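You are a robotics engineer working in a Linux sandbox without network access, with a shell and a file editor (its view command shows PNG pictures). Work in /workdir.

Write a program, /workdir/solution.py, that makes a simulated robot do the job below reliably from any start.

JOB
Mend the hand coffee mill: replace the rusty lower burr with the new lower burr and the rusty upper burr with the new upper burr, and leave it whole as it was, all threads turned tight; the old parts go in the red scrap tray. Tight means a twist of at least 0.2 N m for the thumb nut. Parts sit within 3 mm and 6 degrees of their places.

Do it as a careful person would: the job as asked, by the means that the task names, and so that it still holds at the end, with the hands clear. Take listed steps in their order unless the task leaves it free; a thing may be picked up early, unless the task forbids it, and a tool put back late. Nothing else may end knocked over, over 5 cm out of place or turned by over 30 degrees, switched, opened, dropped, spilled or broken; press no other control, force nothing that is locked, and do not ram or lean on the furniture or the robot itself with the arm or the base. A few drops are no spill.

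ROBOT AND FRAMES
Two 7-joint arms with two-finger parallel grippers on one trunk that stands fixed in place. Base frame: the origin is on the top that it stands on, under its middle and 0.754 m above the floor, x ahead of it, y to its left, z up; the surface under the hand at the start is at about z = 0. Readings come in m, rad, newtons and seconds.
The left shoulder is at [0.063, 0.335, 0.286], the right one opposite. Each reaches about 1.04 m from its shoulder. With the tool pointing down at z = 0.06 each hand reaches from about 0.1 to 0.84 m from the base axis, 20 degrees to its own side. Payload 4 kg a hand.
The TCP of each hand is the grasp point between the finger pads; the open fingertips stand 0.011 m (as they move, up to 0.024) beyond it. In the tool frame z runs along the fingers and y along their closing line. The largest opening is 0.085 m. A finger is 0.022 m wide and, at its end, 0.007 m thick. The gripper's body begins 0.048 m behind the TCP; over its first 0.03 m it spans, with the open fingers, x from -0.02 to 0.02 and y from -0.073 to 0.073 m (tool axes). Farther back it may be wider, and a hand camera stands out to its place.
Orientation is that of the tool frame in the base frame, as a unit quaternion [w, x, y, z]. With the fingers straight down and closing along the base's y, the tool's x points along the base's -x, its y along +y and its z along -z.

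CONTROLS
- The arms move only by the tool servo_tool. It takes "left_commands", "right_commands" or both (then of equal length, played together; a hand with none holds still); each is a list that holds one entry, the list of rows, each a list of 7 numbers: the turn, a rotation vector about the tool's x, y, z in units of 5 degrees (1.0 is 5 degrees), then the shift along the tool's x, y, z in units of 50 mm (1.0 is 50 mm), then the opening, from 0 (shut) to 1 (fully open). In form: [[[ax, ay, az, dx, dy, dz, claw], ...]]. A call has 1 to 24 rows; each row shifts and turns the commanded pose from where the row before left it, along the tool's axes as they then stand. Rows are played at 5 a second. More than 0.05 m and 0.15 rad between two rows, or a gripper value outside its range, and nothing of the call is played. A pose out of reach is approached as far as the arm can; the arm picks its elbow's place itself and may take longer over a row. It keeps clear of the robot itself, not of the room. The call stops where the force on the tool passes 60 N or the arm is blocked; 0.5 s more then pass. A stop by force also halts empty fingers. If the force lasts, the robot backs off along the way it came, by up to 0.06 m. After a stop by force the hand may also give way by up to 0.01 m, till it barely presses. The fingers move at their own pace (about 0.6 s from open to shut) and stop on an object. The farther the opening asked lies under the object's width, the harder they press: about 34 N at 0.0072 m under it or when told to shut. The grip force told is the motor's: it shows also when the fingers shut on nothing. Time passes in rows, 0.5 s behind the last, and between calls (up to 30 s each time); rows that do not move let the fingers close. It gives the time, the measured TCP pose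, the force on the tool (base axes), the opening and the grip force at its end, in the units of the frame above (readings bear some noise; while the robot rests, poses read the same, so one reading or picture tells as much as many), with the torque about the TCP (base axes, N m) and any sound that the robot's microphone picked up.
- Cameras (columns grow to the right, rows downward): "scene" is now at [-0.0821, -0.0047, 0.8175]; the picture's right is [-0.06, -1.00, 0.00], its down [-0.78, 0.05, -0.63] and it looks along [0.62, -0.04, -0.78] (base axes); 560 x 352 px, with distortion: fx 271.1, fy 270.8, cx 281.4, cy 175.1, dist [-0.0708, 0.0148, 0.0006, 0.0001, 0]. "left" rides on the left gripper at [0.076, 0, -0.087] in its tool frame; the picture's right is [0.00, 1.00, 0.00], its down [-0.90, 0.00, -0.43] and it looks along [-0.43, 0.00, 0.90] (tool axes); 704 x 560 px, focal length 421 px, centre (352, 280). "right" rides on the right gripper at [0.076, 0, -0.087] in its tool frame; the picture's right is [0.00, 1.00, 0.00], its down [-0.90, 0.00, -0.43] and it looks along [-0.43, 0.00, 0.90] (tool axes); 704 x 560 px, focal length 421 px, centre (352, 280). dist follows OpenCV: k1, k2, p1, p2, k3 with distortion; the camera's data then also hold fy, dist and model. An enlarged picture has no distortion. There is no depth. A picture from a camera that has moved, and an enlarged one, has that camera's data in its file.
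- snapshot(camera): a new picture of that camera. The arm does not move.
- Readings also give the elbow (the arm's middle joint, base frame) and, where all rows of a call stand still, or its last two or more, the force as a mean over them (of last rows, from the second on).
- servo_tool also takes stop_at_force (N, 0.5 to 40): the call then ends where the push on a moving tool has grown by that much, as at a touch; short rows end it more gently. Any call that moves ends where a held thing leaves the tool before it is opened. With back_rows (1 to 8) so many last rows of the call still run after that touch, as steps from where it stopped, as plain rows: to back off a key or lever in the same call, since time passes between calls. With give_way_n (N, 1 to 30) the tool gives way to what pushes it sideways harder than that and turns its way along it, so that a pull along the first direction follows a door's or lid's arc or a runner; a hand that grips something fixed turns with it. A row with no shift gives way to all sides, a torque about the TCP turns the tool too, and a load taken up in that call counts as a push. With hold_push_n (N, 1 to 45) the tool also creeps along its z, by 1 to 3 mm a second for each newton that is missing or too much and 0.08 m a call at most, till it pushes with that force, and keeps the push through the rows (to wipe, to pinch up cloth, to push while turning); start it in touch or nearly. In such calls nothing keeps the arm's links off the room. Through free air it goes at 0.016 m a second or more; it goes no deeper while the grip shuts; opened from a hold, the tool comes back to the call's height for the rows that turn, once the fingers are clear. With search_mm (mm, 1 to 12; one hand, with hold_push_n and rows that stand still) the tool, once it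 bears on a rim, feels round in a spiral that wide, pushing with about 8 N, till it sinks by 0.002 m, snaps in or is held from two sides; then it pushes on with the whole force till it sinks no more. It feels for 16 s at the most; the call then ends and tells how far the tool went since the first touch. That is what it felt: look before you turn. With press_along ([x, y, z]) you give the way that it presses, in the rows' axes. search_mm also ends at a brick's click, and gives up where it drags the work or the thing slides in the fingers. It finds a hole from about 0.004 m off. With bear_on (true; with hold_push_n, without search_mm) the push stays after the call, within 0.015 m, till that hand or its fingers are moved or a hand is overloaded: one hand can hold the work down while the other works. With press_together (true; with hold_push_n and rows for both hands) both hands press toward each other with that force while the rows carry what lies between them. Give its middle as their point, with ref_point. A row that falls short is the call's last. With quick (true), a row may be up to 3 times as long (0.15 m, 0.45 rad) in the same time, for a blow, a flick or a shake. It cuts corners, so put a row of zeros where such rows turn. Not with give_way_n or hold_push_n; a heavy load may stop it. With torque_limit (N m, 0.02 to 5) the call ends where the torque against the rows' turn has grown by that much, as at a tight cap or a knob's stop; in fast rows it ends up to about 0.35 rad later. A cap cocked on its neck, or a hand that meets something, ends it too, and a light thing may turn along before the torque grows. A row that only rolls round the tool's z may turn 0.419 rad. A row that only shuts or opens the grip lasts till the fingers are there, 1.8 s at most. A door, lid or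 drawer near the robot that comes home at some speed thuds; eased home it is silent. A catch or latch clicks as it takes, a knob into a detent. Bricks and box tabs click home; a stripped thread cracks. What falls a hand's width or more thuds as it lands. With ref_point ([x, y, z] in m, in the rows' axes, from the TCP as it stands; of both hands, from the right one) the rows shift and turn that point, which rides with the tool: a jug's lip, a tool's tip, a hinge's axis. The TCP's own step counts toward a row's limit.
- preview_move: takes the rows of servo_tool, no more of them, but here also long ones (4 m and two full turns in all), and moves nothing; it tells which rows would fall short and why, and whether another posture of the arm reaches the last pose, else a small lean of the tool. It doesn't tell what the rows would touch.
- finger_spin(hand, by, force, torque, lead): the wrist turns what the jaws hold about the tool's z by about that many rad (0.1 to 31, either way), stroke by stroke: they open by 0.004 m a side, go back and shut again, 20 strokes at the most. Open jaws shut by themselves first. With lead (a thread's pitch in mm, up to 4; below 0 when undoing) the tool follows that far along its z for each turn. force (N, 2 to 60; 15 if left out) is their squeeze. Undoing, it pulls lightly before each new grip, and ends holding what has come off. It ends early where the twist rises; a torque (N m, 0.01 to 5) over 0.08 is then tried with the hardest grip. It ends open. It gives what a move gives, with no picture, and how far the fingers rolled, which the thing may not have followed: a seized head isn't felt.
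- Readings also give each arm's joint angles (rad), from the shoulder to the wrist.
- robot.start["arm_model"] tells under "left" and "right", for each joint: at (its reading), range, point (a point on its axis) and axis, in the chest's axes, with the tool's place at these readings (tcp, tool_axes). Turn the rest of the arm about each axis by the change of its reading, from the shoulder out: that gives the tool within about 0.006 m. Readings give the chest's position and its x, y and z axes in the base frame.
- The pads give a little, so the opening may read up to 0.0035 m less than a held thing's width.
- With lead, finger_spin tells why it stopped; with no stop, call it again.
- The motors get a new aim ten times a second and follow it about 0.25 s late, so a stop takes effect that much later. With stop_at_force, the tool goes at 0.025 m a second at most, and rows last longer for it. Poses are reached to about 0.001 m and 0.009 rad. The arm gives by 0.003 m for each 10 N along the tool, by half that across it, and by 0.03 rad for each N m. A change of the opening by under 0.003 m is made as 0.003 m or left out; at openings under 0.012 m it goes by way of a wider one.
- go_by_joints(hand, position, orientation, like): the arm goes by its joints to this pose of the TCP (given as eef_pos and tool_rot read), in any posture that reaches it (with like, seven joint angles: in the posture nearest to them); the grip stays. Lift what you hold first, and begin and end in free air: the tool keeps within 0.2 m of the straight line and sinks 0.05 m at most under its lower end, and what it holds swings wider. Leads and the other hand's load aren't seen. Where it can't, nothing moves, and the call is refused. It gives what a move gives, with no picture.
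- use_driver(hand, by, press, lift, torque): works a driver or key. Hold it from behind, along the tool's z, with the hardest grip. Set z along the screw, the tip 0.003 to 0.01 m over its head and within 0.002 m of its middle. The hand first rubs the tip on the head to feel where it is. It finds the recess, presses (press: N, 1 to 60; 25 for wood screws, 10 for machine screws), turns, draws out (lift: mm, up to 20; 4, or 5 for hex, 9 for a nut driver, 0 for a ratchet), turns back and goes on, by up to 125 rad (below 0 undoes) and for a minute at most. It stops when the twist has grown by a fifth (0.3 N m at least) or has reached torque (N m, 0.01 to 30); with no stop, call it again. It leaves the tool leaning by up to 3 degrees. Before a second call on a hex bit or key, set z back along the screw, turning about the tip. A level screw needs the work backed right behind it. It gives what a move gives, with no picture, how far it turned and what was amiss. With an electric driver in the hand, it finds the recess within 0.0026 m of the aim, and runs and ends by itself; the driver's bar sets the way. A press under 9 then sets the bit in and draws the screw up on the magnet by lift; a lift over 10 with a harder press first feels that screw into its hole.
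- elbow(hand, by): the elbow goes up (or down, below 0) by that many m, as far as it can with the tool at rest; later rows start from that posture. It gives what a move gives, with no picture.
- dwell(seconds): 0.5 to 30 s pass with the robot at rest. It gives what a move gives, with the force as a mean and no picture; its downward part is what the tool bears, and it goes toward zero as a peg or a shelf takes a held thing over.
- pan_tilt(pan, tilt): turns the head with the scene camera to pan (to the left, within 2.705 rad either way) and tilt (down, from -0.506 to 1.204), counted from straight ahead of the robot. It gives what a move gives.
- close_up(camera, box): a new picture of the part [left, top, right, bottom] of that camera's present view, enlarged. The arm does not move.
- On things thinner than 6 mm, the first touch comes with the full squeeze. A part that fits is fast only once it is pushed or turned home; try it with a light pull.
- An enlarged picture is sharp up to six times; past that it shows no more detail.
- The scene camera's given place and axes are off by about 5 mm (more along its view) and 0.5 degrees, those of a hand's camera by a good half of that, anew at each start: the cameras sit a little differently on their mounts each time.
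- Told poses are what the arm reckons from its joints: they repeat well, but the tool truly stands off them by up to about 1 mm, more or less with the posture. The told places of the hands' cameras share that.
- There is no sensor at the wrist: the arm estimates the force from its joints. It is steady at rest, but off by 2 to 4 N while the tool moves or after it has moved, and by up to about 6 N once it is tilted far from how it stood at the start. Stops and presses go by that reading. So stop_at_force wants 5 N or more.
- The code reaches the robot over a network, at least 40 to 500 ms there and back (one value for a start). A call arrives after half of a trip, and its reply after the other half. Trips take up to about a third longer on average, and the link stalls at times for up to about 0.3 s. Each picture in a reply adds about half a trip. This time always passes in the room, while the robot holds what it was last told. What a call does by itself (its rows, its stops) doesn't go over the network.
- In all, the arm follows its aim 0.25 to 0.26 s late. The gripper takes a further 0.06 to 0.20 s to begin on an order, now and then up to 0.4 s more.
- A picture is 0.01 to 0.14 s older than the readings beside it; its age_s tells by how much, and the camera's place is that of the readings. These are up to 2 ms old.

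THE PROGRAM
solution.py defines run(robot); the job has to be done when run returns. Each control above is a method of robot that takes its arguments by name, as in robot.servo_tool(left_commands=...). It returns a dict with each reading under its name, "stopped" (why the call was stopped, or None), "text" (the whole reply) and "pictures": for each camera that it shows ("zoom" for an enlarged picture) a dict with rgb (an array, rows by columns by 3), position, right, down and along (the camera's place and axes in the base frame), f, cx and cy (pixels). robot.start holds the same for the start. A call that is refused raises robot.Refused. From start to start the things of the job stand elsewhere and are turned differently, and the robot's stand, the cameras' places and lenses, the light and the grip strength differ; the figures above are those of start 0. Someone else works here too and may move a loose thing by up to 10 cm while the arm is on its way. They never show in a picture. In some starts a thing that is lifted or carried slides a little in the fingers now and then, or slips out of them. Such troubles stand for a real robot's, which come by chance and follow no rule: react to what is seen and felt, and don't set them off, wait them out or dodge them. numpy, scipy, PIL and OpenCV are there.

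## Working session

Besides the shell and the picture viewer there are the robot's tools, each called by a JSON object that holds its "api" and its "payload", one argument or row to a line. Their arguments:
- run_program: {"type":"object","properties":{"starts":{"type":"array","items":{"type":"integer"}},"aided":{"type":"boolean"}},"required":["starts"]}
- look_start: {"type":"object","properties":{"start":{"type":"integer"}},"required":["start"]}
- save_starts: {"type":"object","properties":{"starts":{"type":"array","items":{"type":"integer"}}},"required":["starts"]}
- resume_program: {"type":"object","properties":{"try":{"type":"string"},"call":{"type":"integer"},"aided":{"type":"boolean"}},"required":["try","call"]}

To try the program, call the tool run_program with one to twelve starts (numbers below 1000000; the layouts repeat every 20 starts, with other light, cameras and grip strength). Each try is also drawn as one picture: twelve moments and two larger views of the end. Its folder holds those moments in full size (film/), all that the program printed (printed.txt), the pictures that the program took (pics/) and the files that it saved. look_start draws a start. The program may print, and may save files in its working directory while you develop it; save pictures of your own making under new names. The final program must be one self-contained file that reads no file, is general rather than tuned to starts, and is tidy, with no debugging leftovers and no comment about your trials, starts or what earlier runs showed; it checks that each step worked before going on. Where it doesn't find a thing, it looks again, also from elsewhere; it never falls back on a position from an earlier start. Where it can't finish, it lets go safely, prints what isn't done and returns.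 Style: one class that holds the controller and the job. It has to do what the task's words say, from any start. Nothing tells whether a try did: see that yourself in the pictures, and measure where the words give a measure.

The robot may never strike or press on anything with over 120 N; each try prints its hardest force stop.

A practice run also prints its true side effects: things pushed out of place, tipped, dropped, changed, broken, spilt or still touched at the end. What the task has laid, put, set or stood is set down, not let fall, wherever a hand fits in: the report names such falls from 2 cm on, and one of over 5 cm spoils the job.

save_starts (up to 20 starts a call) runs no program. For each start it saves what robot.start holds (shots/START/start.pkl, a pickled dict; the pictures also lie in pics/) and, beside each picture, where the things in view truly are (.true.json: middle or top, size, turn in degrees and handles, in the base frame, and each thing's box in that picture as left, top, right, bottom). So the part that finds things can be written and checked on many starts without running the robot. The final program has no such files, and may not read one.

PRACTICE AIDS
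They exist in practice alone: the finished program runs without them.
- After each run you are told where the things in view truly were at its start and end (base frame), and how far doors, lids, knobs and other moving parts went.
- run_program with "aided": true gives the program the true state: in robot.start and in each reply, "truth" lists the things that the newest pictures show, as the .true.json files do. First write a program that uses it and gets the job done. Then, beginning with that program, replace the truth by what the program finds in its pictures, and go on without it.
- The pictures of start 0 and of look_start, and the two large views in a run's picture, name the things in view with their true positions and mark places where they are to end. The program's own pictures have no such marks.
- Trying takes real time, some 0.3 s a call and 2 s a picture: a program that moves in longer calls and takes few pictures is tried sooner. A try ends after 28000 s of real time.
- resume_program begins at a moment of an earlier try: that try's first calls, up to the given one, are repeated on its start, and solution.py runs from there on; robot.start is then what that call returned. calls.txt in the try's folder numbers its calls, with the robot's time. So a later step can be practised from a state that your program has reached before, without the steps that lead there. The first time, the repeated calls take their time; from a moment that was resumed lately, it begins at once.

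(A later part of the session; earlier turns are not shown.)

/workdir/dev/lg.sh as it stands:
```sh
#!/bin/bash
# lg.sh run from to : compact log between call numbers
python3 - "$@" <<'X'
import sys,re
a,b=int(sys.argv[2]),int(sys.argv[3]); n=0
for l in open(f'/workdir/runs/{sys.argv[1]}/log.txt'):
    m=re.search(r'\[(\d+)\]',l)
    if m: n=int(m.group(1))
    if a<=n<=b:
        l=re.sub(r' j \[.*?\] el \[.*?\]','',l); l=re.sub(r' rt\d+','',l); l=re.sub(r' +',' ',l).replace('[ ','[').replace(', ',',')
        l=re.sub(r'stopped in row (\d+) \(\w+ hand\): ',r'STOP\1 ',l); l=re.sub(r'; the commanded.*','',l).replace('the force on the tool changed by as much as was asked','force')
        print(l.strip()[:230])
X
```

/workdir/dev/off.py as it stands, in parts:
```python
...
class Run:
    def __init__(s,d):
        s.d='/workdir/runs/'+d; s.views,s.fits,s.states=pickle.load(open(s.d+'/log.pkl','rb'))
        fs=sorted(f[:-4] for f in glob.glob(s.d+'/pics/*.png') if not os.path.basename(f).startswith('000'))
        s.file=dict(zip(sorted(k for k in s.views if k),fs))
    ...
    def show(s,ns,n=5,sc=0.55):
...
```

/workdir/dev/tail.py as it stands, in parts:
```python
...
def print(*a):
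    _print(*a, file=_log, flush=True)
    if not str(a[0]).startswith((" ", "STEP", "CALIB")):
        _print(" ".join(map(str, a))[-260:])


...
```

View /workdir/runs/025_start1000/film.png

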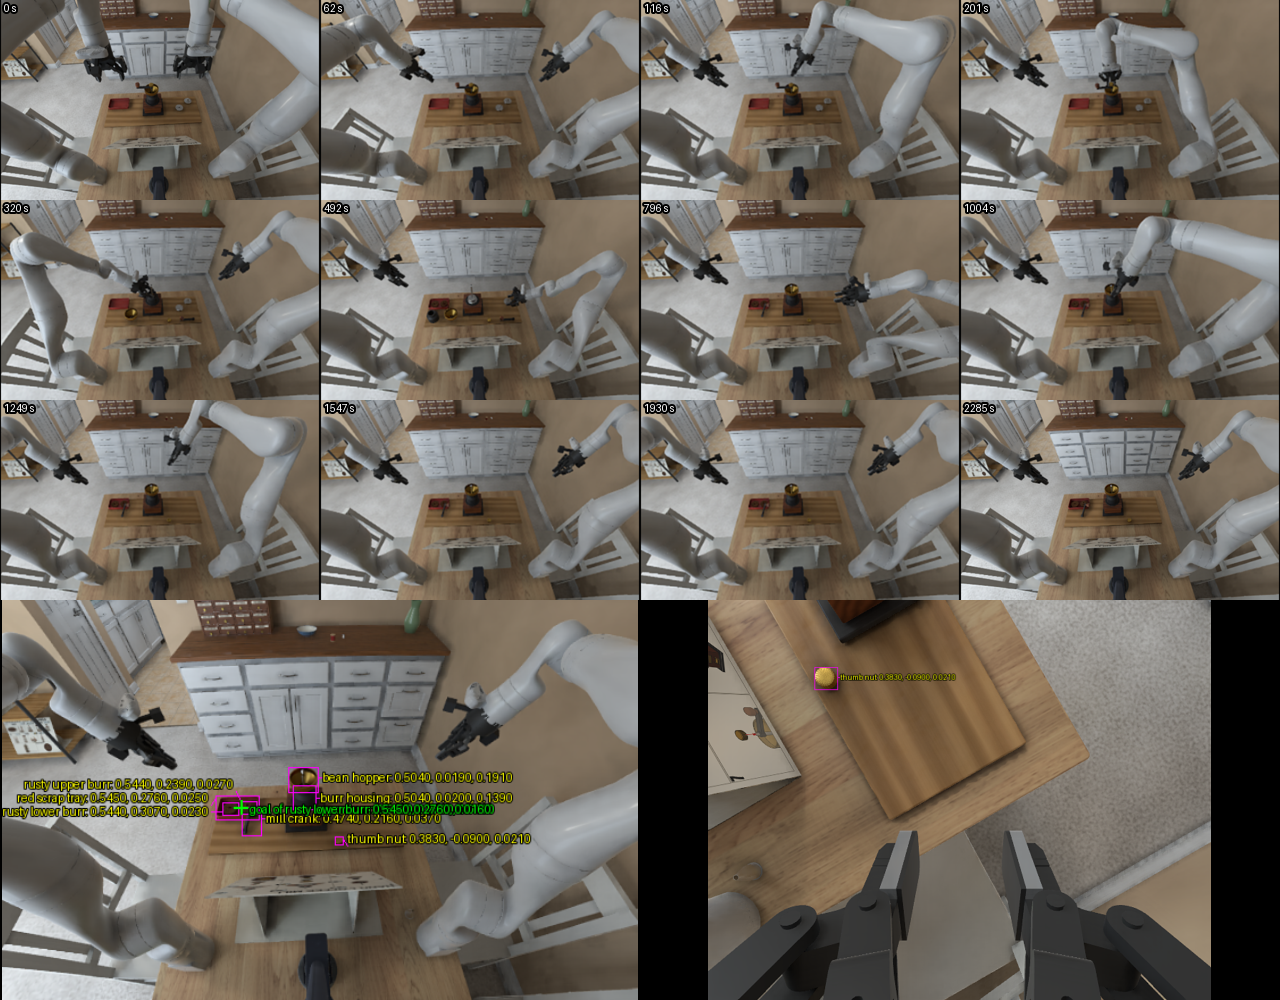

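```bash
cd /workdir; dev/lg.sh 025_start1000 285 335 | grep -v "hopper sup 0.[0-5]"
```

```text
FIT [285] hopper sup 0.85 col 1.00 [504.9 19.3 163.9] lean 0.0 yaw -89.8 moved [-0.2 -0.5 -0.1]
MISFIT hopper 0.18 axis [504.3 19.1 12. ] lean 0.0 yaw -0.8
STEP bring ('right','crank','mill') call 285 cpu 27
[286] t591.5 l stand_by.travel [449.9 370.6 359.9] h-59.9 e [-0.1 0.6 -0.1] [0.1 0.2 0.1] F [-0.2,-0.2,1.0] Tz -0.09 w 0.016
[290] t604.6 r find.travel [384.1 -238.7 309.5] h-89.5 e [0.2 0.4 -0.5] [-0.3 -0. -0.1] F [0.4,-0.7,1.2] Tz -0.11 w 0.0756
[291] t606.2 r travel.move [383.3 -238.8 97.8] h-89.4 e [-0.6 0.3 0. ] [-0.2 0.1 0.1] F [0.9,1.0,1.7] Tz -0.04 w 0.0364
FIT [292] crank sup 0.88 col 1.00 [381.8 -259.6 11.2] lean 0.0 yaw -89.6 moved [-2.3 0.5 -0.8]
[293] t607.4 r travel.move [381.3 -239.2 82.9] h-89.5 e [-0.4 -0.6 0.2] [-0.3 -0. 0.1] F [0.7,0.8,1.1] Tz -0.1 w 0.0364
[294] t611.2 r close_in.feel [381.9 -238.8 37.9] h-89.4 e [0.2 -0.2 0.2] [-0.3 -0. 0.2] F [0.4,1.1,1.9] Tz -0.14 w 0.0364
[295] t612.2 r grip.fingers [381.8 -238.8 37.8] h-89.4 e [0.1 -0.2 0.1] [-0.3 -0. 0.2] F [0.5,1.1,1.9] Tz -0.15 w 0.014
[296] t614.2 r lift.feel [381.5 -238.4 68.6] h-89.5 e [-0.2 0.2 0.2] [-0.3 -0. 0.1] F [-0.1,0.2,-1.0] Tz -0.15 w 0.014
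[297] t616.6 r travel.move [381. -238.3 310.2] h-89.5 e [-0.7 0.3 0.2] [-0.3 -0. 0.1] F [0.3,0.4,-0.1] Tz -0.14 w 0.014
[298] t619.5 r travel.move [504.5 39.7 309.2] h-89.6 e [-0.6 0.6 -0.8] [-0.3 0.1 -0.1] F [-0.4,-0.2,-0.1] Tz -0.06 w 0.014
FIT [299] hopper sup 0.91 col 0.86 [504.7 19.2 164.1] lean 0.0 yaw -89.8 moved [-0.2 -0.1 0.1]
FIT [299] hopper sup 0.69 col 0.94 [504.2 45.3 172.7] lean 36.0 yaw -89.8 moved [-0.6 14.2 -1.5]
FIT [300] crank sup 0.85 col 1.00 [504.8 19.8 282.2] lean 1.9 yaw -89.6 moved [0.2 0.1 0.2]
[301] t621.4 r travel.move [504.6 39. 290.3] h-89.7 e [-0.3 -0.2 -0.7] [0.3 0.1 -0.2] F [0.3,-0.7,0.7] Tz -0.04 w 0.014
[302] t622.4 r thread_on.feel [504.7 39.2 282.1] h-89.5 e [-0.2 0. -0.8] [0.3 0.1 -0. ] F [-0.3,-0.7,0.6] Tz -0.13 w 0.014
[303] t623.2 r thread_on.move [504.6 39.1 281.9] h-89.5 e [-0.5 0.1 0. ] [0.3 0.1 -0. ] F [-0.3,-0.5,0.6] Tz -0.08 w 0.014
[304] t626.5 r lower.feel [503.9 39.1 263.3] h-89.5 e [-1.2 0.1 15.2] [0.3 0.1 -0. ] F [-1.5,0.6,1.7] Tz -0.09 w 0.014 ["STOP13 force
FIT [305] crank sup 0.82 col 1.00 [504.3 19.5 236.3] lean 1.9 yaw -89.5 moved [0.1 0.1 0.1]
[306] t628.1 r lower.feel [503.6 39. 262.5] h-89.7 e [-1.5 -0. 14.5] [0.3 0.1 -0.2] F [-1.4,0.6,-0.2] Tz -0.12 w 0.014 ["STOP4 force
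[307] t631.5 r put.thread_on [503.2 39.7 249.4] h-90.3 e [-1.9 0.7 -13.1] [-0.7 -0.4 -0.8] F [0.7,-0.1,2.7] Tz -0.14 w 0.014 ['the right tool went since the first touch: [-0.0005,0.0004,-0.0139]','STOP3 it sank and bears again,or 
[308] t632.4 r lower.feel [503.2 39.7 249.4] h-90.3 e [0. 0. 1.8] [0. -0. -0.] F [0.8,-0.2,4.3] Tz -0.13 w 0.014
[309] t633.4 r let_go.fingers [503.3 39.8 247.3] h-90.3 e [0.1 0.1 -0.3] [0. -0. -0.] F [0.5,0.0,0.9] Tz -0.11 w 0.036
[310] t634.4 r travel.move [506. 39.9 311.3] h-90.3 e [0.6 -0.4 0.8] [-0.2 0. 0. ] F [0.6,0.6,0.0] Tz -0.18 w 0.036
FIT [311] crank sup 0.80 col 0.94 [503.5 19.1 224.4] lean 0.0 yaw -90.4 moved [-1.8 -0.2 0.4]
MISFIT crank 0.55 axis [503.8 19.1 12. ] lean 0.0 yaw -0.8
[312] t635.4 r travel.move [504.2 39.6 295.3] h-90.3 e [0.6 -0.5 -0.2] [-0.2 0.1 0.1] F [-0.1,1.0,1.6] Tz -0.16 w 0.036
[313] t639.2 r close_in.feel [503.9 39.8 250. ] h-90.3 e [0.3 -0.3 -0.5] [-0.2 0.1 0.1] F [0.4,0.5,1.9] Tz -0.13 w 0.036
[314] t640.4 r grip.fingers [503.8 39.8 250.1] h-90.3 e [0.2 -0.3 -0.4] [-0.2 0.1 0.1] F [-0.1,0.4,2.1] Tz -0.14 w 0.014
[315] t642.4 r lift.feel [503.9 39.9 284.5] h-90.3 e [0.3 -0.2 0.1] [0.2 0.2 0.1] F [-0.1,0.2,-0.6] Tz -0.27 w 0.014
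[316] t643.2 r travel.move [505.6 38.9 310.7] h-89.4 e [0.5 -0.2 0.7] [0.2 0.1 0.1] F [0.5,-0.2,0.8] Tz -0.19 w 0.0124
FIT [317] hopper sup 0.61 col 0.71 [506.1 14.2 173.9] lean 11.3 yaw -90.9 moved [5.9 6.1 -0.4]
FIT [317] hopper sup 0.65 col 0.61 [507.2 14.7 174.3] lean 11.3 yaw -90.2 moved [3. 7.3 0.1]
FIT [317] hopper sup 0.66 col 0.66 [507.5 14.9 174.3] lean 11.3 yaw -89.4 moved [-0.7 6.8 0. ]
FIT [318] crank sup 0.42 col 0.67 [509.6 19. 283.4] lean 1.7 yaw -89.4 moved [3.8 -0.2 -0.5]
FIT [318] crank sup 0.54 col 0.00 [511.9 14.5 280.4] lean 7.0 yaw -89.3 moved [6.1 -4.7 -3.4]
Mishap: the crank has shifted in the fingers.
[319] t646.9 r travel.move [503.2 31.9 309.8] h-89.3 e [79.6 272.1 -0.2] [2.3 0.2 0.1] F [0.0,0.6,1.5] Tz -0.22 w 0.0 ['STOP1 the held thing left the tool
Mishap: the crank slipped out of the fingers.
[320] t647.9 r back_off.fingers [503.1 31.9 309.8] h-89.4 e [-0.1 0. 0. ] [-0.1 -0.1 -0. ] F [-0.1,0.6,1.3] Tz -0.23 w 0.01
[321] t650.1 r back_off.feel [502.9 31.7 349.8] h-89.4 e [-0.3 -0.2 0. ] [-0.1 -0.1 -0. ] F [-0.1,0.6,0.2] Tz -0.27 w 0.01
[322] t651.4 r travel.move [505.3 40.1 310.8] h-89.4 e [0.2 -0.2 0.3] [0. -0.2 -0. ] F [0.8,-0.1,0.8] Tz -0.16 w 0.036
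FIT [323] crank sup 0.39 col 0.00 [503.5 18.6 224.1] lean 0.0 yaw -92.9 moved [-1.8 -0.7 0.1]
FIT [325] crank sup 0.00 col 0.00 [569.7 267.2 16.1] lean 0.0 yaw 168.0 moved [0. 0. 0.]
FIT [326] crank sup 0.00 col 0.00 [609.3 227.3 12. ] lean 0.0 yaw -48.0 moved [0. 0. 0.]
FIT [326] crank sup 0.00 col 0.00 [609.3 227.3 0. ] lean 0.0 yaw -48.0 moved [0. 0. 0.]
FIT [326] crank sup 0.00 col 0.00 [609.3 227.3 5.1] lean 34.8 yaw -42.4 moved [0. 0. 0.]
FIT [327] crank sup 0.00 col 0.00 [616. 233.9 0. ] lean 0.0 yaw -40.0 moved [0. 0. 0.]
FIT [327] crank sup 0.00 col 0.00 [616. 233.9 5.1] lean 34.4 yaw -34.7 moved [0. 0. 0.]
FIT [328] crank sup 0.00 col 0.00 [618.7 238.3 0. ] lean 0.0 yaw -32.0 moved [0. 0. 0.]
FIT [328] crank sup 0.00 col 0.00 [618.7 238.3 5.1] lean 34.4 yaw -27.3 moved [0. 0. 0.]
[331] t660.2 r look_at.travel [421.6 -122. 409.6] h-0.0 e [-0.2 0.5 0.2] [0. 0. 0.] F [0.4,2.2,1.9] Tz -0.19 w 0.036
FIT [333] crank sup 0.43 col 0.67 [442.5 -388.8 0. ] lean 0.0 yaw 88.1 moved [-3.7 -5.3 0. ]
FIT [334] crank sup 0.21 col 0.44 [489.1 -385.2 0. ] lean 0.0 yaw 56.7 moved [3.1 0.7 0. ]
FIT [335] crank sup 0.40 col 0.66 [446.8 -378.6 -0. ] lean 0.0 yaw 87.0 moved [-9.7 7.4 -0. ]
```

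```bash
cd /workdir; dev/lg.sh 025_start1004 294 372 | grep -v "hopper sup 0.[0-5]"
```

```text
FIT [294] hopper sup 0.93 col 0.85 [506. 19.8 164.2] lean 0.0 yaw -90.0 moved [0.9 0. 0.2]
MISFIT hopper 0.31 axis [505.2 20.2 12. ] lean 0.0 yaw 0.2
STEP bring ('right','crank','mill') call 294 cpu 27
[295] t606.6 l stand_by.travel [449.5 370.4 359.9] h-60.0 e [-0.5 0.4 -0.1] [-0.1 -0. -0. ] F [0.4,-0.7,0.1] Tz 0.19 w 0.016
[299] t619.5 r find.travel [385.5 -279.6 309.9] h-89.7 e [0. 0.1 -0.1] [0.1 -0.1 0.2] F [3.1,-1.1,1.8] Tz 0.1 w 0.0752
[300] t621.1 r travel.move [385.6 -279.1 97.7] h-89.6 e [0.1 0.6 -0.1] [0.2 -0. 0.3] F [2.0,-0.5,1.2] Tz 0.2 w 0.0358
FIT [301] crank sup 0.84 col 1.00 [385.3 -300.5 11.3] lean 0.1 yaw -89.8 moved [-0.2 0.2 -0.7]
[302] t622.2 r travel.move [385.3 -279.4 82.8] h-89.6 e [0.1 0.1 0. ] [0.1 -0.1 0.2] F [2.0,0.2,1.5] Tz 0.08 w 0.0358
[303] t626.0 r close_in.feel [385.1 -279.5 38.1] h-89.7 e [-0.1 -0. 0.3] [0.1 -0.1 0.1] F [3.1,0.1,0.3] Tz 0.06 w 0.0358
[304] t627.2 r grip.fingers [385.1 -279.5 38.2] h-89.7 e [-0.1 -0. 0.4] [0.1 -0.1 0.1] F [3.3,-0.1,0.4] Tz 0.04 w 0.0141
[305] t629.2 r lift.feel [384.8 -280. 68.7] h-89.7 e [-0.4 -0.5 0.2] [0.1 -0.1 0.1] F [3.8,-0.7,0.8] Tz 0.17 w 0.0141
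[306] t631.8 r travel.move [384.8 -279.9 311. ] h-89.7 e [-0.4 -0.4 1. ] [0.1 -0.2 0.1] F [2.9,0.0,-1.3] Tz 0.03 w 0.0141
[307] t635.0 r travel.move [505.5 39.8 309.5] h-89.8 e [0.6 0.2 -0.5] [-0.1 -0.1 -0.1] F [1.8,-1.3,0.0] Tz 0.12 w 0.0141
FIT [308] hopper sup 0.84 col 1.00 [505.9 18.8 164.6] lean 0.0 yaw -90.0 moved [-0.1 -1.1 0.6]
FIT [308] hopper sup 0.71 col 0.99 [505.2 43.7 173.1] lean 35.0 yaw -89.9 moved [-0.8 12. -1.2]
FIT [309] crank sup 0.79 col 1.00 [505.9 20.3 282.3] lean 1.7 yaw -89.8 moved [0.3 0.6 0.4]
[310] t637.0 r travel.move [505.4 38.6 291.5] h-89.7 e [0.6 -0.2 0.2] [0.1 0. 0. ] F [3.2,1.2,-2.4] Tz -0.07 w 0.0141
[311] t638.0 r thread_on.feel [505.2 38.9 281.5] h-89.8 e [0.4 0.1 -0.6] [0.1 0. -0.1] F [3.4,0.7,-1.7] Tz 0.09 w 0.0141
[312] t638.8 r thread_on.move [505. 38.9 281.3] h-89.8 e [0.6 0.1 0.2] [0.1 0. -0.1] F [3.5,0.8,-1.8] Tz 0.1 w 0.0141
[313] t641.0 r lower.feel [504.8 39.5 274.7] h-89.7 e [0.4 0.7 26.5] [0.2 -0.2 0.1] F [3.8,0.9,-0.9] Tz 0.0 w 0.0141 ["STOP8 force
FIT [314] crank sup 0.72 col 1.00 [505. 20.3 247.7] lean 1.5 yaw -89.7 moved [-0.1 -0. 0.4]
[315] t644.9 r lower.feel [504.8 39.7 256.3] h-89.6 e [0.4 0.9 8.3] [0.5 -0.4 0.2] F [3.5,4.0,-0.9] Tz -0.1 w 0.0141 ["STOP15 force
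[316] t662.9 r put.thread_on [506.2 39.9 250.1] h-91.5 e [1.8 1.1 -6.2] [0.1 0.9 -1.8] F [-5.9,8.7,5.9] Tz -0.16 w 0.0141 ['the right tool went since the first touch: [0.0015,0.0003,-0.0004]']
[317] t663.9 r lower.feel [506.2 39.9 250.1] h-91.6 e [0. 0. 2.1] [-0. 0. -0.1] F [-6.3,8.5,8.3] Tz -0.16 w 0.0141
[318] t665.4 r let_go.fingers [506.2 39.9 250. ] h-91.6 e [0. 0. 2.] [-0.2 0. -0.1] F [1.3,0.1,1.2] Tz -0.03 w 0.0358
[319] t666.4 r travel.move [511.1 34.1 307.2] h-92.2 e [5.5 -6.5 -3.3] [-0.8 -0.6 -0.6] F [3.7,1.1,0.2] Tz -0.1 w 0.0358
FIT [320] crank sup 0.74 col 0.89 [505.1 19.9 224.5] lean 0.0 yaw -91.6 moved [0.2 0.3 0.5]
MISFIT crank 0.37 axis [505.1 19.8 12. ] lean 0.0 yaw 0.2
STEP bring ('right','thumb nut','mill') call 320 cpu 28
[321] t676.9 r find.travel [423.7 -131.1 310.4] h69.7 e [-0.2 -0.1 0.4] [-0.1 -0.1 -0.3] F [2.3,-0.1,1.4] Tz 0.11 w 0.0358
[322] t678.5 r travel.move [423.8 -130.8 99.5] h70.2 e [-0.1 0.2 0.1] [-0.2 0. 0.2] F [4.0,0.2,0.2] Tz -0.08 w 0.0419
FIT [323] thumb nut sup 0.82 col 1.00 [424.5 -130.7 11.9] lean 0.0 yaw 70.0 moved [0.5 0.3 -0.1]
[324] t680.4 r travel.move [424.8 -130.4 84.4] h70.2 e [0.3 0.3 0. ] [-0.1 -0.1 0.2] F [3.0,0.2,1.7] Tz -0.02 w 0.0419
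[325] t684.2 r close_in.feel [424.6 -130.3 39.6] h70.2 e [0.1 0.4 0.2] [-0.1 -0.1 0.2] F [2.2,-1.0,0.6] Tz 0.03 w 0.0419
[326] t685.9 r grip.fingers [424.6 -130.3 39.6] h70.2 e [0.1 0.4 0.2] [-0.1 -0.1 0.2] F [2.3,-1.0,0.6] Tz 0.03 w 0.0275
[327] t688.0 r lift.feel [425.1 -131.3 69.5] h70.2 e [0.6 -0.6 0. ] [-0.1 -0.1 0.2] F [1.2,-0.9,-0.6] Tz 0.06 w 0.0275
[328] t691.1 r travel.move [424.3 -131. 309.2] h70.2 e [-0.2 -0.3 -0.8] [-0.3 -0. 0.2] F [2.3,1.1,-0.8] Tz 0.06 w 0.0275
[329] t693.7 r travel.move [504.8 19.4 310.1] h70.2 e [0. -0.4 0.1] [-0.1 -0.1 0.2] F [2.5,0.3,0.2] Tz 0.03 w 0.0275
FIT [330] hopper sup 0.78 col 0.89 [505.6 19.1 164.3] lean 0.0 yaw -90.0 moved [-0.3 0.7 0.3]
FIT [331] thumb nut sup 0.79 col 1.00 [504.3 19.3 282.5] lean 1.1 yaw 70.2 moved [-0.4 0.3 0.2]
[332] t695.8 r travel.move [505.2 19.8 292.1] h70.2 e [-0.1 -0.3 0.5] [0. 0.1 0.2] F [2.2,-1.5,0.9] Tz 0.05 w 0.0275
[333] t696.8 r thread_on.feel [505.6 19.7 282.1] h70.2 e [0.3 -0.4 0.1] [0. 0.1 0.2] F [2.3,-1.0,1.5] Tz 0.04 w 0.0275
[334] t697.6 r thread_on.move [505.5 19.6 281.6] h70.2 e [0.4 -0.8 0.6] [0. 0.1 0.2] F [2.6,-1.1,1.6] Tz -0.02 w 0.0275
[335] t700.2 r lower.feel [505. 20.1 270.3] h70.2 e [-0.1 -0.3 3.3] [0. 0.1 0.2] F [2.4,-1.6,4.8] Tz 0.06 w 0.0275
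[336] t701.7 r let_go.fingers [505. 20.1 270.2] h70.2 e [0. 0. -0.1] [0.1 0.1 -0. ] F [3.6,-0.8,0.4] Tz 0.05 w 0.0416
[337] t703.5 r travel.move [504.8 19.6 326.7] h69.6 e [0.1 0.2 -3.8] [-0.1 -0.2 -0.4] F [2.5,-1.2,0.2] Tz -0.23 w 0.0416
FIT [338] thumb nut sup 0.82 col 1.00 [504.7 19.3 243.2] lean 0.0 yaw 70.2 moved [0. -0.1 0.2]
MISFIT thumb nut 0.02 axis [504.7 19.4 12. ] lean 0.0 yaw 0.2
STEP fasten ('right','thumb nut') call 338 cpu 30
[339] t704.5 r travel.move [504.9 19.3 330.5] h70.2 e [0.2 -0. 0. ] [0. -0.3 0.2] F [3.1,-1.7,0.5] Tz -0.32 w 0.0416
FIT [340] thumb nut sup 0.81 col 1.00 [504.8 19.4 243.1] lean 0.0 yaw 70.2 moved [0.2 0.1 0.1]
MISFIT thumb nut 0.06 axis [504.8 19.4 12. ] lean 0.0 yaw 0.2
[341] t705.6 r travel.move [504.5 19.5 315.9] h70.2 e [-0.3 0.1 0.4] [-0. -0.2 0.2] F [3.9,-1.3,1.9] Tz 0.16 w 0.0416
[342] t709.4 r close_in.feel [504.8 19.9 270.4] h70.2 e [-0. 0.5 -0.1] [-0.1 -0.1 0.2] F [2.7,-0.6,1.2] Tz 0.18 w 0.0416
[343] t710.2 r stroke.fingers [504.8 19.9 270.7] h70.2 e [-0. 0.5 0.2] [-0. -0.2 0.2] F [2.7,-0.5,1.1] Tz 0.19 w 0.0416
[344] t712.6 r stroke.roll [504.9 20.1 270.2] h190.2 e [0.1 0.7 -0.3] [0.3 0. 0.2] F [1.3,-0.3,-0.1] Tz 0.15 w 0.0416
[345] t715.1 r grip.fingers [505. 19.7 271.7] h190.0 e [0.2 0.3 1.2] [0.2 0. -0. ] F [1.8,-0.1,0.2] Tz 0.1 w 0.0275
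[346] t721.7 r stroke.roll [504.7 19.1 269.1] h-110.1 e [-0.1 -0.3 -0.4] [0.2 -0.1 -0.1] F [3.4,-4.8,-3.4] Tz 0.04 w 0.0275
[347] t724.3 r stroke.fingers [504.6 19. 268.2] h-109.8 e [-0.2 -0.4 -1.3] [0.2 -0.1 0.2] F [3.5,-1.2,0.8] Tz 0.02 w 0.0422
[348] t729.6 r stroke.roll [504.5 19.4 269.6] h190.4 e [-0.3 -0. 0.1] [0.4 -0.1 0.4] F [2.3,-0.8,-0.1] Tz -0.1 w 0.0422
[349] t730.8 r grip.fingers [504.5 19.8 269.6] h190.3 e [-0.3 0.4 0.1] [0.4 -0.1 0.3] F [2.0,0.3,-0.2] Tz -0.02 w 0.0275
[350] t738.2 r stroke.roll [504.8 19.4 268.5] h-110.1 e [-0. -0. 0.1] [0.3 0. -0.1] F [3.1,-1.7,0.9] Tz 0.02 w 0.0275
[351] t739.4 r stroke.fingers [504.6 19.7 268.5] h-110.1 e [-0.2 0.3 0.1] [0.2 0.1 -0.1] F [2.5,-1.1,0.8] Tz 0.02 w 0.0422
[352] t744.7 r stroke.roll [504.5 19.4 268.6] h190.4 e [-0.3 -0. 0.2] [0.3 0. 0.4] F [3.6,0.9,0.5] Tz -0.02 w 0.0422
[353] t745.9 r grip.fingers [504.3 19.8 268.2] h190.4 e [-0.5 0.4 -0.2] [0.2 0.1 0.4] F [4.1,1.9,0.5] Tz -0.02 w 0.0275
[354] t752.6 r stroke.roll [504.8 19. 267.1] h-110.1 e [-0. -0.4 -0.3] [0.4 -0.2 -0.1] F [2.4,-4.0,1.0] Tz 0.0 w 0.0275
[355] t753.6 r stroke.fingers [504.7 20. 266.9] h-110.1 e [-0.1 0.6 -0.5] [0.4 -0.2 -0.1] F [1.7,-0.9,0.7] Tz -0.09 w 0.0422
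[356] t758.8 r stroke.roll [504.5 19.8 267.1] h190.3 e [-0.3 0.4 -0.3] [0.5 0. 0.3] F [1.7,-0.7,0.6] Tz 0.01 w 0.0422
[357] t760.5 r grip.fingers [504.4 19.8 267.4] h190.2 e [-0.4 0.4 0. ] [0.3 0.1 0.2] F [1.5,-0.5,0.1] Tz -0.06 w 0.0275
[358] t767.7 r stroke.roll [504.9 19.2 266.2] h-110.2 e [0.1 -0.2 -0.1] [0.2 -0. -0.2] F [4.6,-0.1,3.5] Tz -0.04 w 0.0275
[359] t768.9 r stroke.fingers [504.6 19.6 265.8] h-110.0 e [-0.2 0.2 -0.5] [0.1 0.1 0. ] F [2.8,-0.8,0.0] Tz -0.02 w 0.0422
[360] t774.1 r stroke.roll [505.1 19.4 265.1] h190.6 e [0.3 -0. -1.2] [0.4 -0.1 0.6] F [2.8,0.4,0.0] Tz -0.11 w 0.0422
[361] t775.4 r grip.fingers [504.6 20. 265.3] h190.4 e [-0.2 0.6 -1. ] [0.4 -0.1 0.4] F [3.8,0.3,0.5] Tz -0.21 w 0.0275
[362] t777.8 r stroke.roll [504.7 19.9 264.9] h116.5 e [-0.1 0.5 -0.4] [0.2 0.3 -133.5] F [2.8,0.8,2.7] Tz 0.06 w 0.0275 ['STOP5 the torque grew by the amount asked
TWIST 0.3 False ['fingers rolled: 1.501'] gap 0.58 [None,None]
[364] t785.8 r stroke.fingers [504.8 19.9 264.3] h30.7 e [0. 0. -0.1] [-0. -0. -0.] F [2.1,0.4,-0.3] Tz -0.06 w 0.0416
[365] t788.8 r stroke.roll [505.4 19.6 264.5] h190.2 e [0.6 -0.3 0.1] [0.4 0.1 0.2] F [3.3,0.0,0.3] Tz 0.1 w 0.0416
[366] t790.0 r grip.fingers [505.1 19.9 264.3] h190.1 e [0.3 0. -0.1] [0.3 0.2 0.1] F [3.0,-0.3,0.8] Tz 0.13 w 0.0282
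[367] t792.0 r stroke.roll [504.6 19.8 263.6] h106.8 e [-0.2 -0.1 0.2] [0.3 0.9 -143.2] F [2.4,-2.1,0.5] Tz -0.3 w 0.0275 ['STOP5 the torque grew by the amount asked
TWIST 0.3 True ['fingers rolled: 0.017','stopped: the twist at the wrist rose to the torque asked for'] gap 0.29 [None,None]
TWIST 0.4 True ['fingers rolled: 0.017','stopped: the twist at the wrist rose to the torque asked for'] gap 0.29 [None,None]
[370] t816.4 r travel.move [504.1 20. 310.4] h103.9 e [-0.4 -0.3 0.4] [0.2 0. 0. ] F [3.1,0.3,0.5] Tz 0.0 w 0.0416
[371] t818.3 r top_view.travel [498. -9.6 373.5] h70.0 e [0.7 -0.4 0.2] [-0.2 0.1 -0. ] F [2.5,-1.4,0.6] Tz 0.13 w 0.0416
TURNED board [504.3 19.6 224. ] lean 0.0 yaw -93.2 [(0.69,-93),(0.65,-92),(0.36,167),(0.35,112),(0.35,26)]
MISFIT hopper 0.39 axis [504.8 19.4 12. ] lean 0.0 yaw 0.2
MISFIT crank 0.71 axis [504.8 19.4 12. ] lean 0.0 yaw 0.2
STEP withdraw () call 372 cpu 32
```

```bash
cd /workdir/dev; cat > t1.py <<'X'
from off import *
R=Run('025_start1000')
R.show([311,317,318,323,324,325],3,0.7)
im=cv2.imread(sorted(glob.glob(R.d+'/film/*'))[7]); print(im.shape, sorted(os.listdir(R.d+'/film')))
X
python3 t1.py; cd ..; dev/lg.sh 025_start1000 460 516 | cut -c1-170 | grep -v LIES
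```

```text
(400, 640, 3) ['00_0s.png', '01_62s.png', '02_116s.png', '03_201s.png', '04_320s.png', '05_492s.png', '06_796s.png', '07_1004s.png', '08_1249s.png', '09_1547s.png', '10_1930s.png', '11_2285s.png']
FIT [460] crank sup 0.21 col 0.46 [488.7 -386.3 -0. ] lean 0.0 yaw 68.8 moved [2.4 -0.4 -0. ]
FIT [461] crank sup 0.20 col 0.63 [474.2 -385.4 -0. ] lean 0.0 yaw 55.7 moved [-6.7 0.8 -0. ]
FIT [462] hopper sup 0.88 col 0.90 [503.5 18.9 163.2] lean 0.1 yaw 0.0 moved [1. -0.1 -0.8]
FIT [462] hopper sup 0.41 col 0.46 [486.3 22. 174.2] lean 23.8 yaw -0.1 moved [-4.3 3. 0. ]
FIT [462] hopper sup 0.39 col 0.54 [489.5 18.3 174.1] lean 21.7 yaw 1.4 moved [-1.9 3.3 -0.2]
FIT [462] hopper sup 0.41 col 0.46 [487.2 17. 174.2] lean 22.9 yaw 3.0 moved [-6.2 5.6 -0.1]
FIT [462] hopper sup 0.39 col 0.61 [491.7 5.4 174.1] lean 23.1 yaw 3.2 moved [-4.9 -3.4 -0.1]
FIT [462] hopper sup 0.38 col 0.62 [497.2 4.7 173.9] lean 23.4 yaw 1.9 moved [-3.2 -2.6 -0.3]
FIT [462] hopper sup 0.37 col 0.59 [503.9 0.5 174.1] lean 25.1 yaw -0.9 moved [-0.6 -6.8 -0.1]
FIT [462] hopper sup 0.37 col 0.62 [508.3 4.8 174.2] lean 22.7 yaw -1.0 moved [-0.1 -4. -0. ]
FIT [462] hopper sup 0.41 col 0.54 [518.5 15.1 174.4] lean 22.6 yaw -2.6 moved [6.9 3.6 0.2]
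FIT [462] hopper sup 0.41 col 0.57 [520.1 15.6 174.5] lean 23.4 yaw -1.3 moved [6.4 0.6 0.2]
FIT [462] hopper sup 0.37 col 0.67 [522.7 16.7 174.5] lean 25.4 yaw -0.0 moved [8.3 -2.3 0.2]
FIT [462] hopper sup 0.42 col 0.65 [522.3 25.7 174.7] lean 28.2 yaw 2.2 moved [8.6 2.7 0.5]
FIT [462] hopper sup 0.43 col 0.71 [518.6 30.8 174.2] lean 27.4 yaw 3.0 moved [7. 4.2 -0. ]
FIT [462] hopper sup 0.42 col 0.63 [509.3 28.4 174.5] lean 24.3 yaw 1.8 moved [0.9 -0.9 0.2]
FIT [462] hopper sup 0.42 col 0.64 [504.7 30.8 174.4] lean 25.0 yaw 1.4 moved [0.1 0.1 0.2]
FIT [462] hopper sup 0.45 col 0.71 [499.9 39.5 173.8] lean 27.4 yaw -0.7 moved [-0.6 8.8 -0.4]
FIT [462] hopper sup 0.42 col 0.67 [490.9 31.7 173.7] lean 22.0 yaw -2.6 moved [-5.7 2.4 -0.5]
FIT [462] hopper sup 0.40 col 0.62 [488.1 32.9 174.1] lean 23.9 yaw -2.5 moved [-5.4 6.3 -0.2]
FIT [462] hopper sup 0.38 col 0.66 [483.3 22.1 174.3] lean 26.1 yaw -2.0 moved [-8.1 -0.9 0.1]
Mishap: the crank could not be measured.
[464] t787.4 r look_at.travel [497.6 16.9 409. ] h70.2 e [-0.1 -0.1 -0.4] [-0.1 0.3 0.2] F [-0.6,0.9,0.4] Tz -0.19 w 0.036
[466] t791.5 r look_at.travel [404.1 -54.5 375.5] h70.2 e [0. -0.4 0.1] [0.1 0.1 0.2] F [-0.1,1.7,1.4] Tz -0.2 w 0.036
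[468] t795.7 r look_at.travel [341.9 -223.4 311.8] h70.2 e [-0.3 0.6 0.2] [-0. -0. 0.2] F [-1.3,3.2,1.5] Tz -0.3 w 0.036
[470] t809.2 r look_at.travel [524.1 -100.4 375.6] h70.2 e [0.4 0.2 0.2] [-0.2 -0.2 0.2] F [-0.8,-0.2,1.5] Tz -0.23 w 0.036
[472] t813.3 r look_at.travel [462. -270.6 310.9] h69.9 e [0.2 -0. -0.7] [0. 0.1 -0.1] F [-1.5,4.1,1.1] Tz -0.46 w 0.036
[474] t826.7 r look_at.travel [560.5 -86.2 375.3] h70.0 e [0.2 0.4 -0.1] [-0. 0. -0.] F [-0.1,0.0,0.6] Tz -0.15 w 0.036
[476] t830.8 r look_at.travel [498.1 -256.3 311.7] h69.8 e [-0.3 0.3 0.1] [-0.2 -0. -0.2] F [-0.9,3.1,0.5] Tz -0.14 w 0.036
[478] t845.2 r look_at.travel [384.9 -31.6 375.2] h70.1 e [0.2 0.4 -0.2] [0.1 -0. 0.1] F [0.4,-0.1,0.2] Tz -0.1 w 0.036
[480] t849.1 r look_at.travel [322.4 -201.8 311.5] h70.0 e [-0.4 0.1 -0.1] [-0. 0. 0.] F [-1.6,2.4,2.1] Tz -0.34 w 0.036
[482] t862.1 r look_at.travel [391.5 -75.7 374.8] h70.1 e [0. 0.3 -0.6] [-0.1 -0.1 0.1] F [-0.4,0.5,1.8] Tz -0.12 w 0.036
[484] t866.1 r look_at.travel [329.7 -246. 311.7] h69.9 e [0.1 -0.1 0.1] [-0.2 -0.1 -0.1] F [-0.8,2.9,0.8] Tz -0.12 w 0.036
[486] t879.0 r look_at.travel [554. -113.2 375.2] h69.9 e [0.5 -0.2 -0.2] [0. 0.2 -0.1] F [-1.2,1.7,1.3] Tz -0.2 w 0.036
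[488] t882.9 r look_at.travel [492.2 -282.8 311.5] h70.1 e [0.5 0.2 -0.1] [0. 0.2 0.1] F [-1.6,3.7,1.5] Tz -0.31 w 0.036
[491] t902.1 r look_at.travel [421.7 -122.4 409.3] h0.0 e [-0.1 0.1 -0.1] [0.2 -0.2 0. ] F [-0.3,1.2,0.6] Tz -0.27 w 0.036
[494] t910.1 r look_at.travel [410.3 20.4 375.7] h70.0 e [0.3 -0.2 0.3] [0.2 -0.3 0. ] F [-1.1,0.2,0.7] Tz -0.29 w 0.036
[496] t914.1 r look_at.travel [347.8 -149.4 311.6] h70.0 e [-0.3 -0.1 -0. ] [-0.3 -0.2 -0. ] F [-0.6,2.0,0.6] Tz -0.03 w 0.036
[498] t928.5 r look_at.travel [410.3 -4.2 375.5] h70.0 e [0.3 0.3 0.1] [0.1 0.1 0. ] F [-0.2,0.7,0.5] Tz -0.12 w 0.036
[500] t932.6 r look_at.travel [347.7 -174. 310.9] h70.0 e [-0.4 0.5 -0.7] [-0.1 -0. -0. ] F [-1.1,3.5,0.8] Tz -0.33 w 0.036
[502] t946.8 r look_at.travel [409.4 -41.3 374.7] h70.1 e [0.1 -0.1 -0.7] [-0.1 -0.1 0.1] F [-0.6,1.2,1.3] Tz -0.24 w 0.036
[504] t950.9 r look_at.travel [347.1 -211.2 311.1] h70.0 e [-0.3 -0.1 -0.5] [-0.1 -0. -0. ] F [-0.4,2.7,1.3] Tz -0.22 w 0.036
[506] t964.9 r look_at.travel [518.6 -88.2 375. ] h70.0 e [-0.2 0.5 -0.4] [-0.1 -0.1 -0. ] F [-1.6,1.7,0.3] Tz -0.21 w 0.036
[508] t969.1 r look_at.travel [457.1 -259. 311.1] h69.6 e [0.1 -0.4 -0.5] [-0.2 0.1 -0.4] F [-0.2,3.0,1.5] Tz -0.25 w 0.036
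[510] t982.8 r look_at.travel [454.2 -88. 375.1] h70.1 e [0.1 -0.1 -0.3] [0.2 0.3 0.1] F [-0.5,0.6,1.0] Tz -0.25 w 0.036
[512] t987.4 r look_at.travel [391.7 -258.1 311.4] h69.9 e [-0.6 -0.2 -0.2] [0.2 -0.2 -0.1] F [-0.5,3.2,0.7] Tz -0.38 w 0.036
[514] t1003.6 r look_at.travel [343.5 -5.6 375.6] h70.2 e [-0.2 0. 0.2] [-0.1 0.2 0.2] F [0.0,1.3,0.2] Tz -0.15 w 0.036
```

View /tmp/a.png

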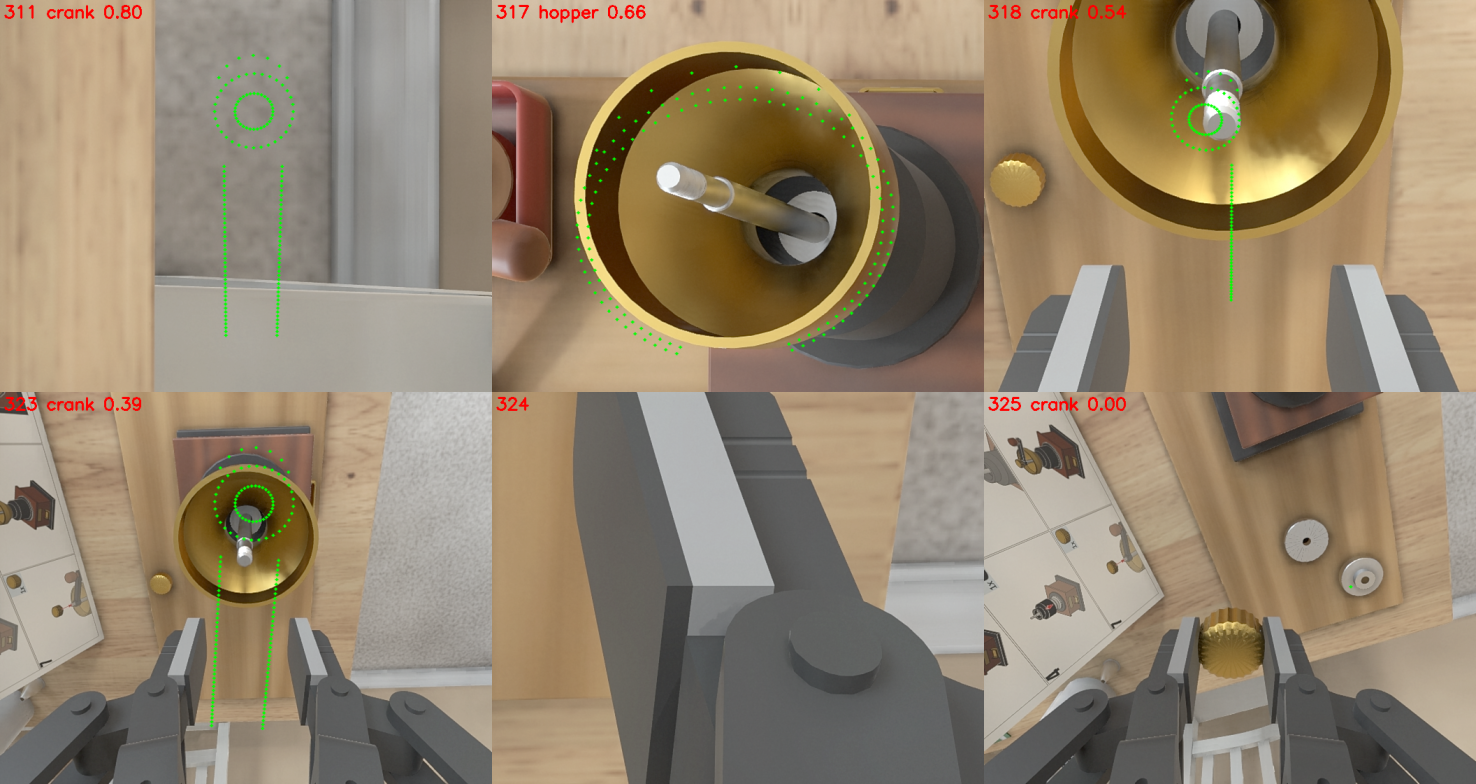

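```bash
cd /workdir/dev; ls ../runs/025_start1000/pics/*.png | wc -l; ls ../runs/025_start1000/pics/ | grep png | sed -n '1,6p;25,40p'; sed -i "s|fs=sorted(f\[:-4\] for f in glob.glob(s.d+'/pics/\*.png') if not os.path.basename(f).startswith('000'))|fs=sorted((f[:-4] for f in glob.glob(s.d+'/pics/*.png') if not os.path.basename(f).startswith('000')),key=lambda f:int(os.path.basename(f).split('_')[0]))|" off.py; python3 t1.py
```

```text
549
000_left.png
000_right.png
000_scene.png
012_right.png
013_zoom.png
018_zoom.png
1002_zoom.png
1005_zoom.png
1008_zoom.png
1011_zoom.png
1014_zoom.png
1017_zoom.png
1019_zoom.png
1021_zoom.png
1024_zoom.png
1027_right.png
1029_zoom.png
1032_zoom.png
1035_zoom.png
1037_zoom.png
1039_zoom.png
1042_zoom.png
(400, 640, 3) ['00_0s.png', '01_62s.png', '02_116s.png', '03_201s.png', '04_320s.png', '05_492s.png', '06_796s.png', '07_1004s.png', '08_1249s.png', '09_1547s.png', '10_1930s.png', '11_2285s.png']
```

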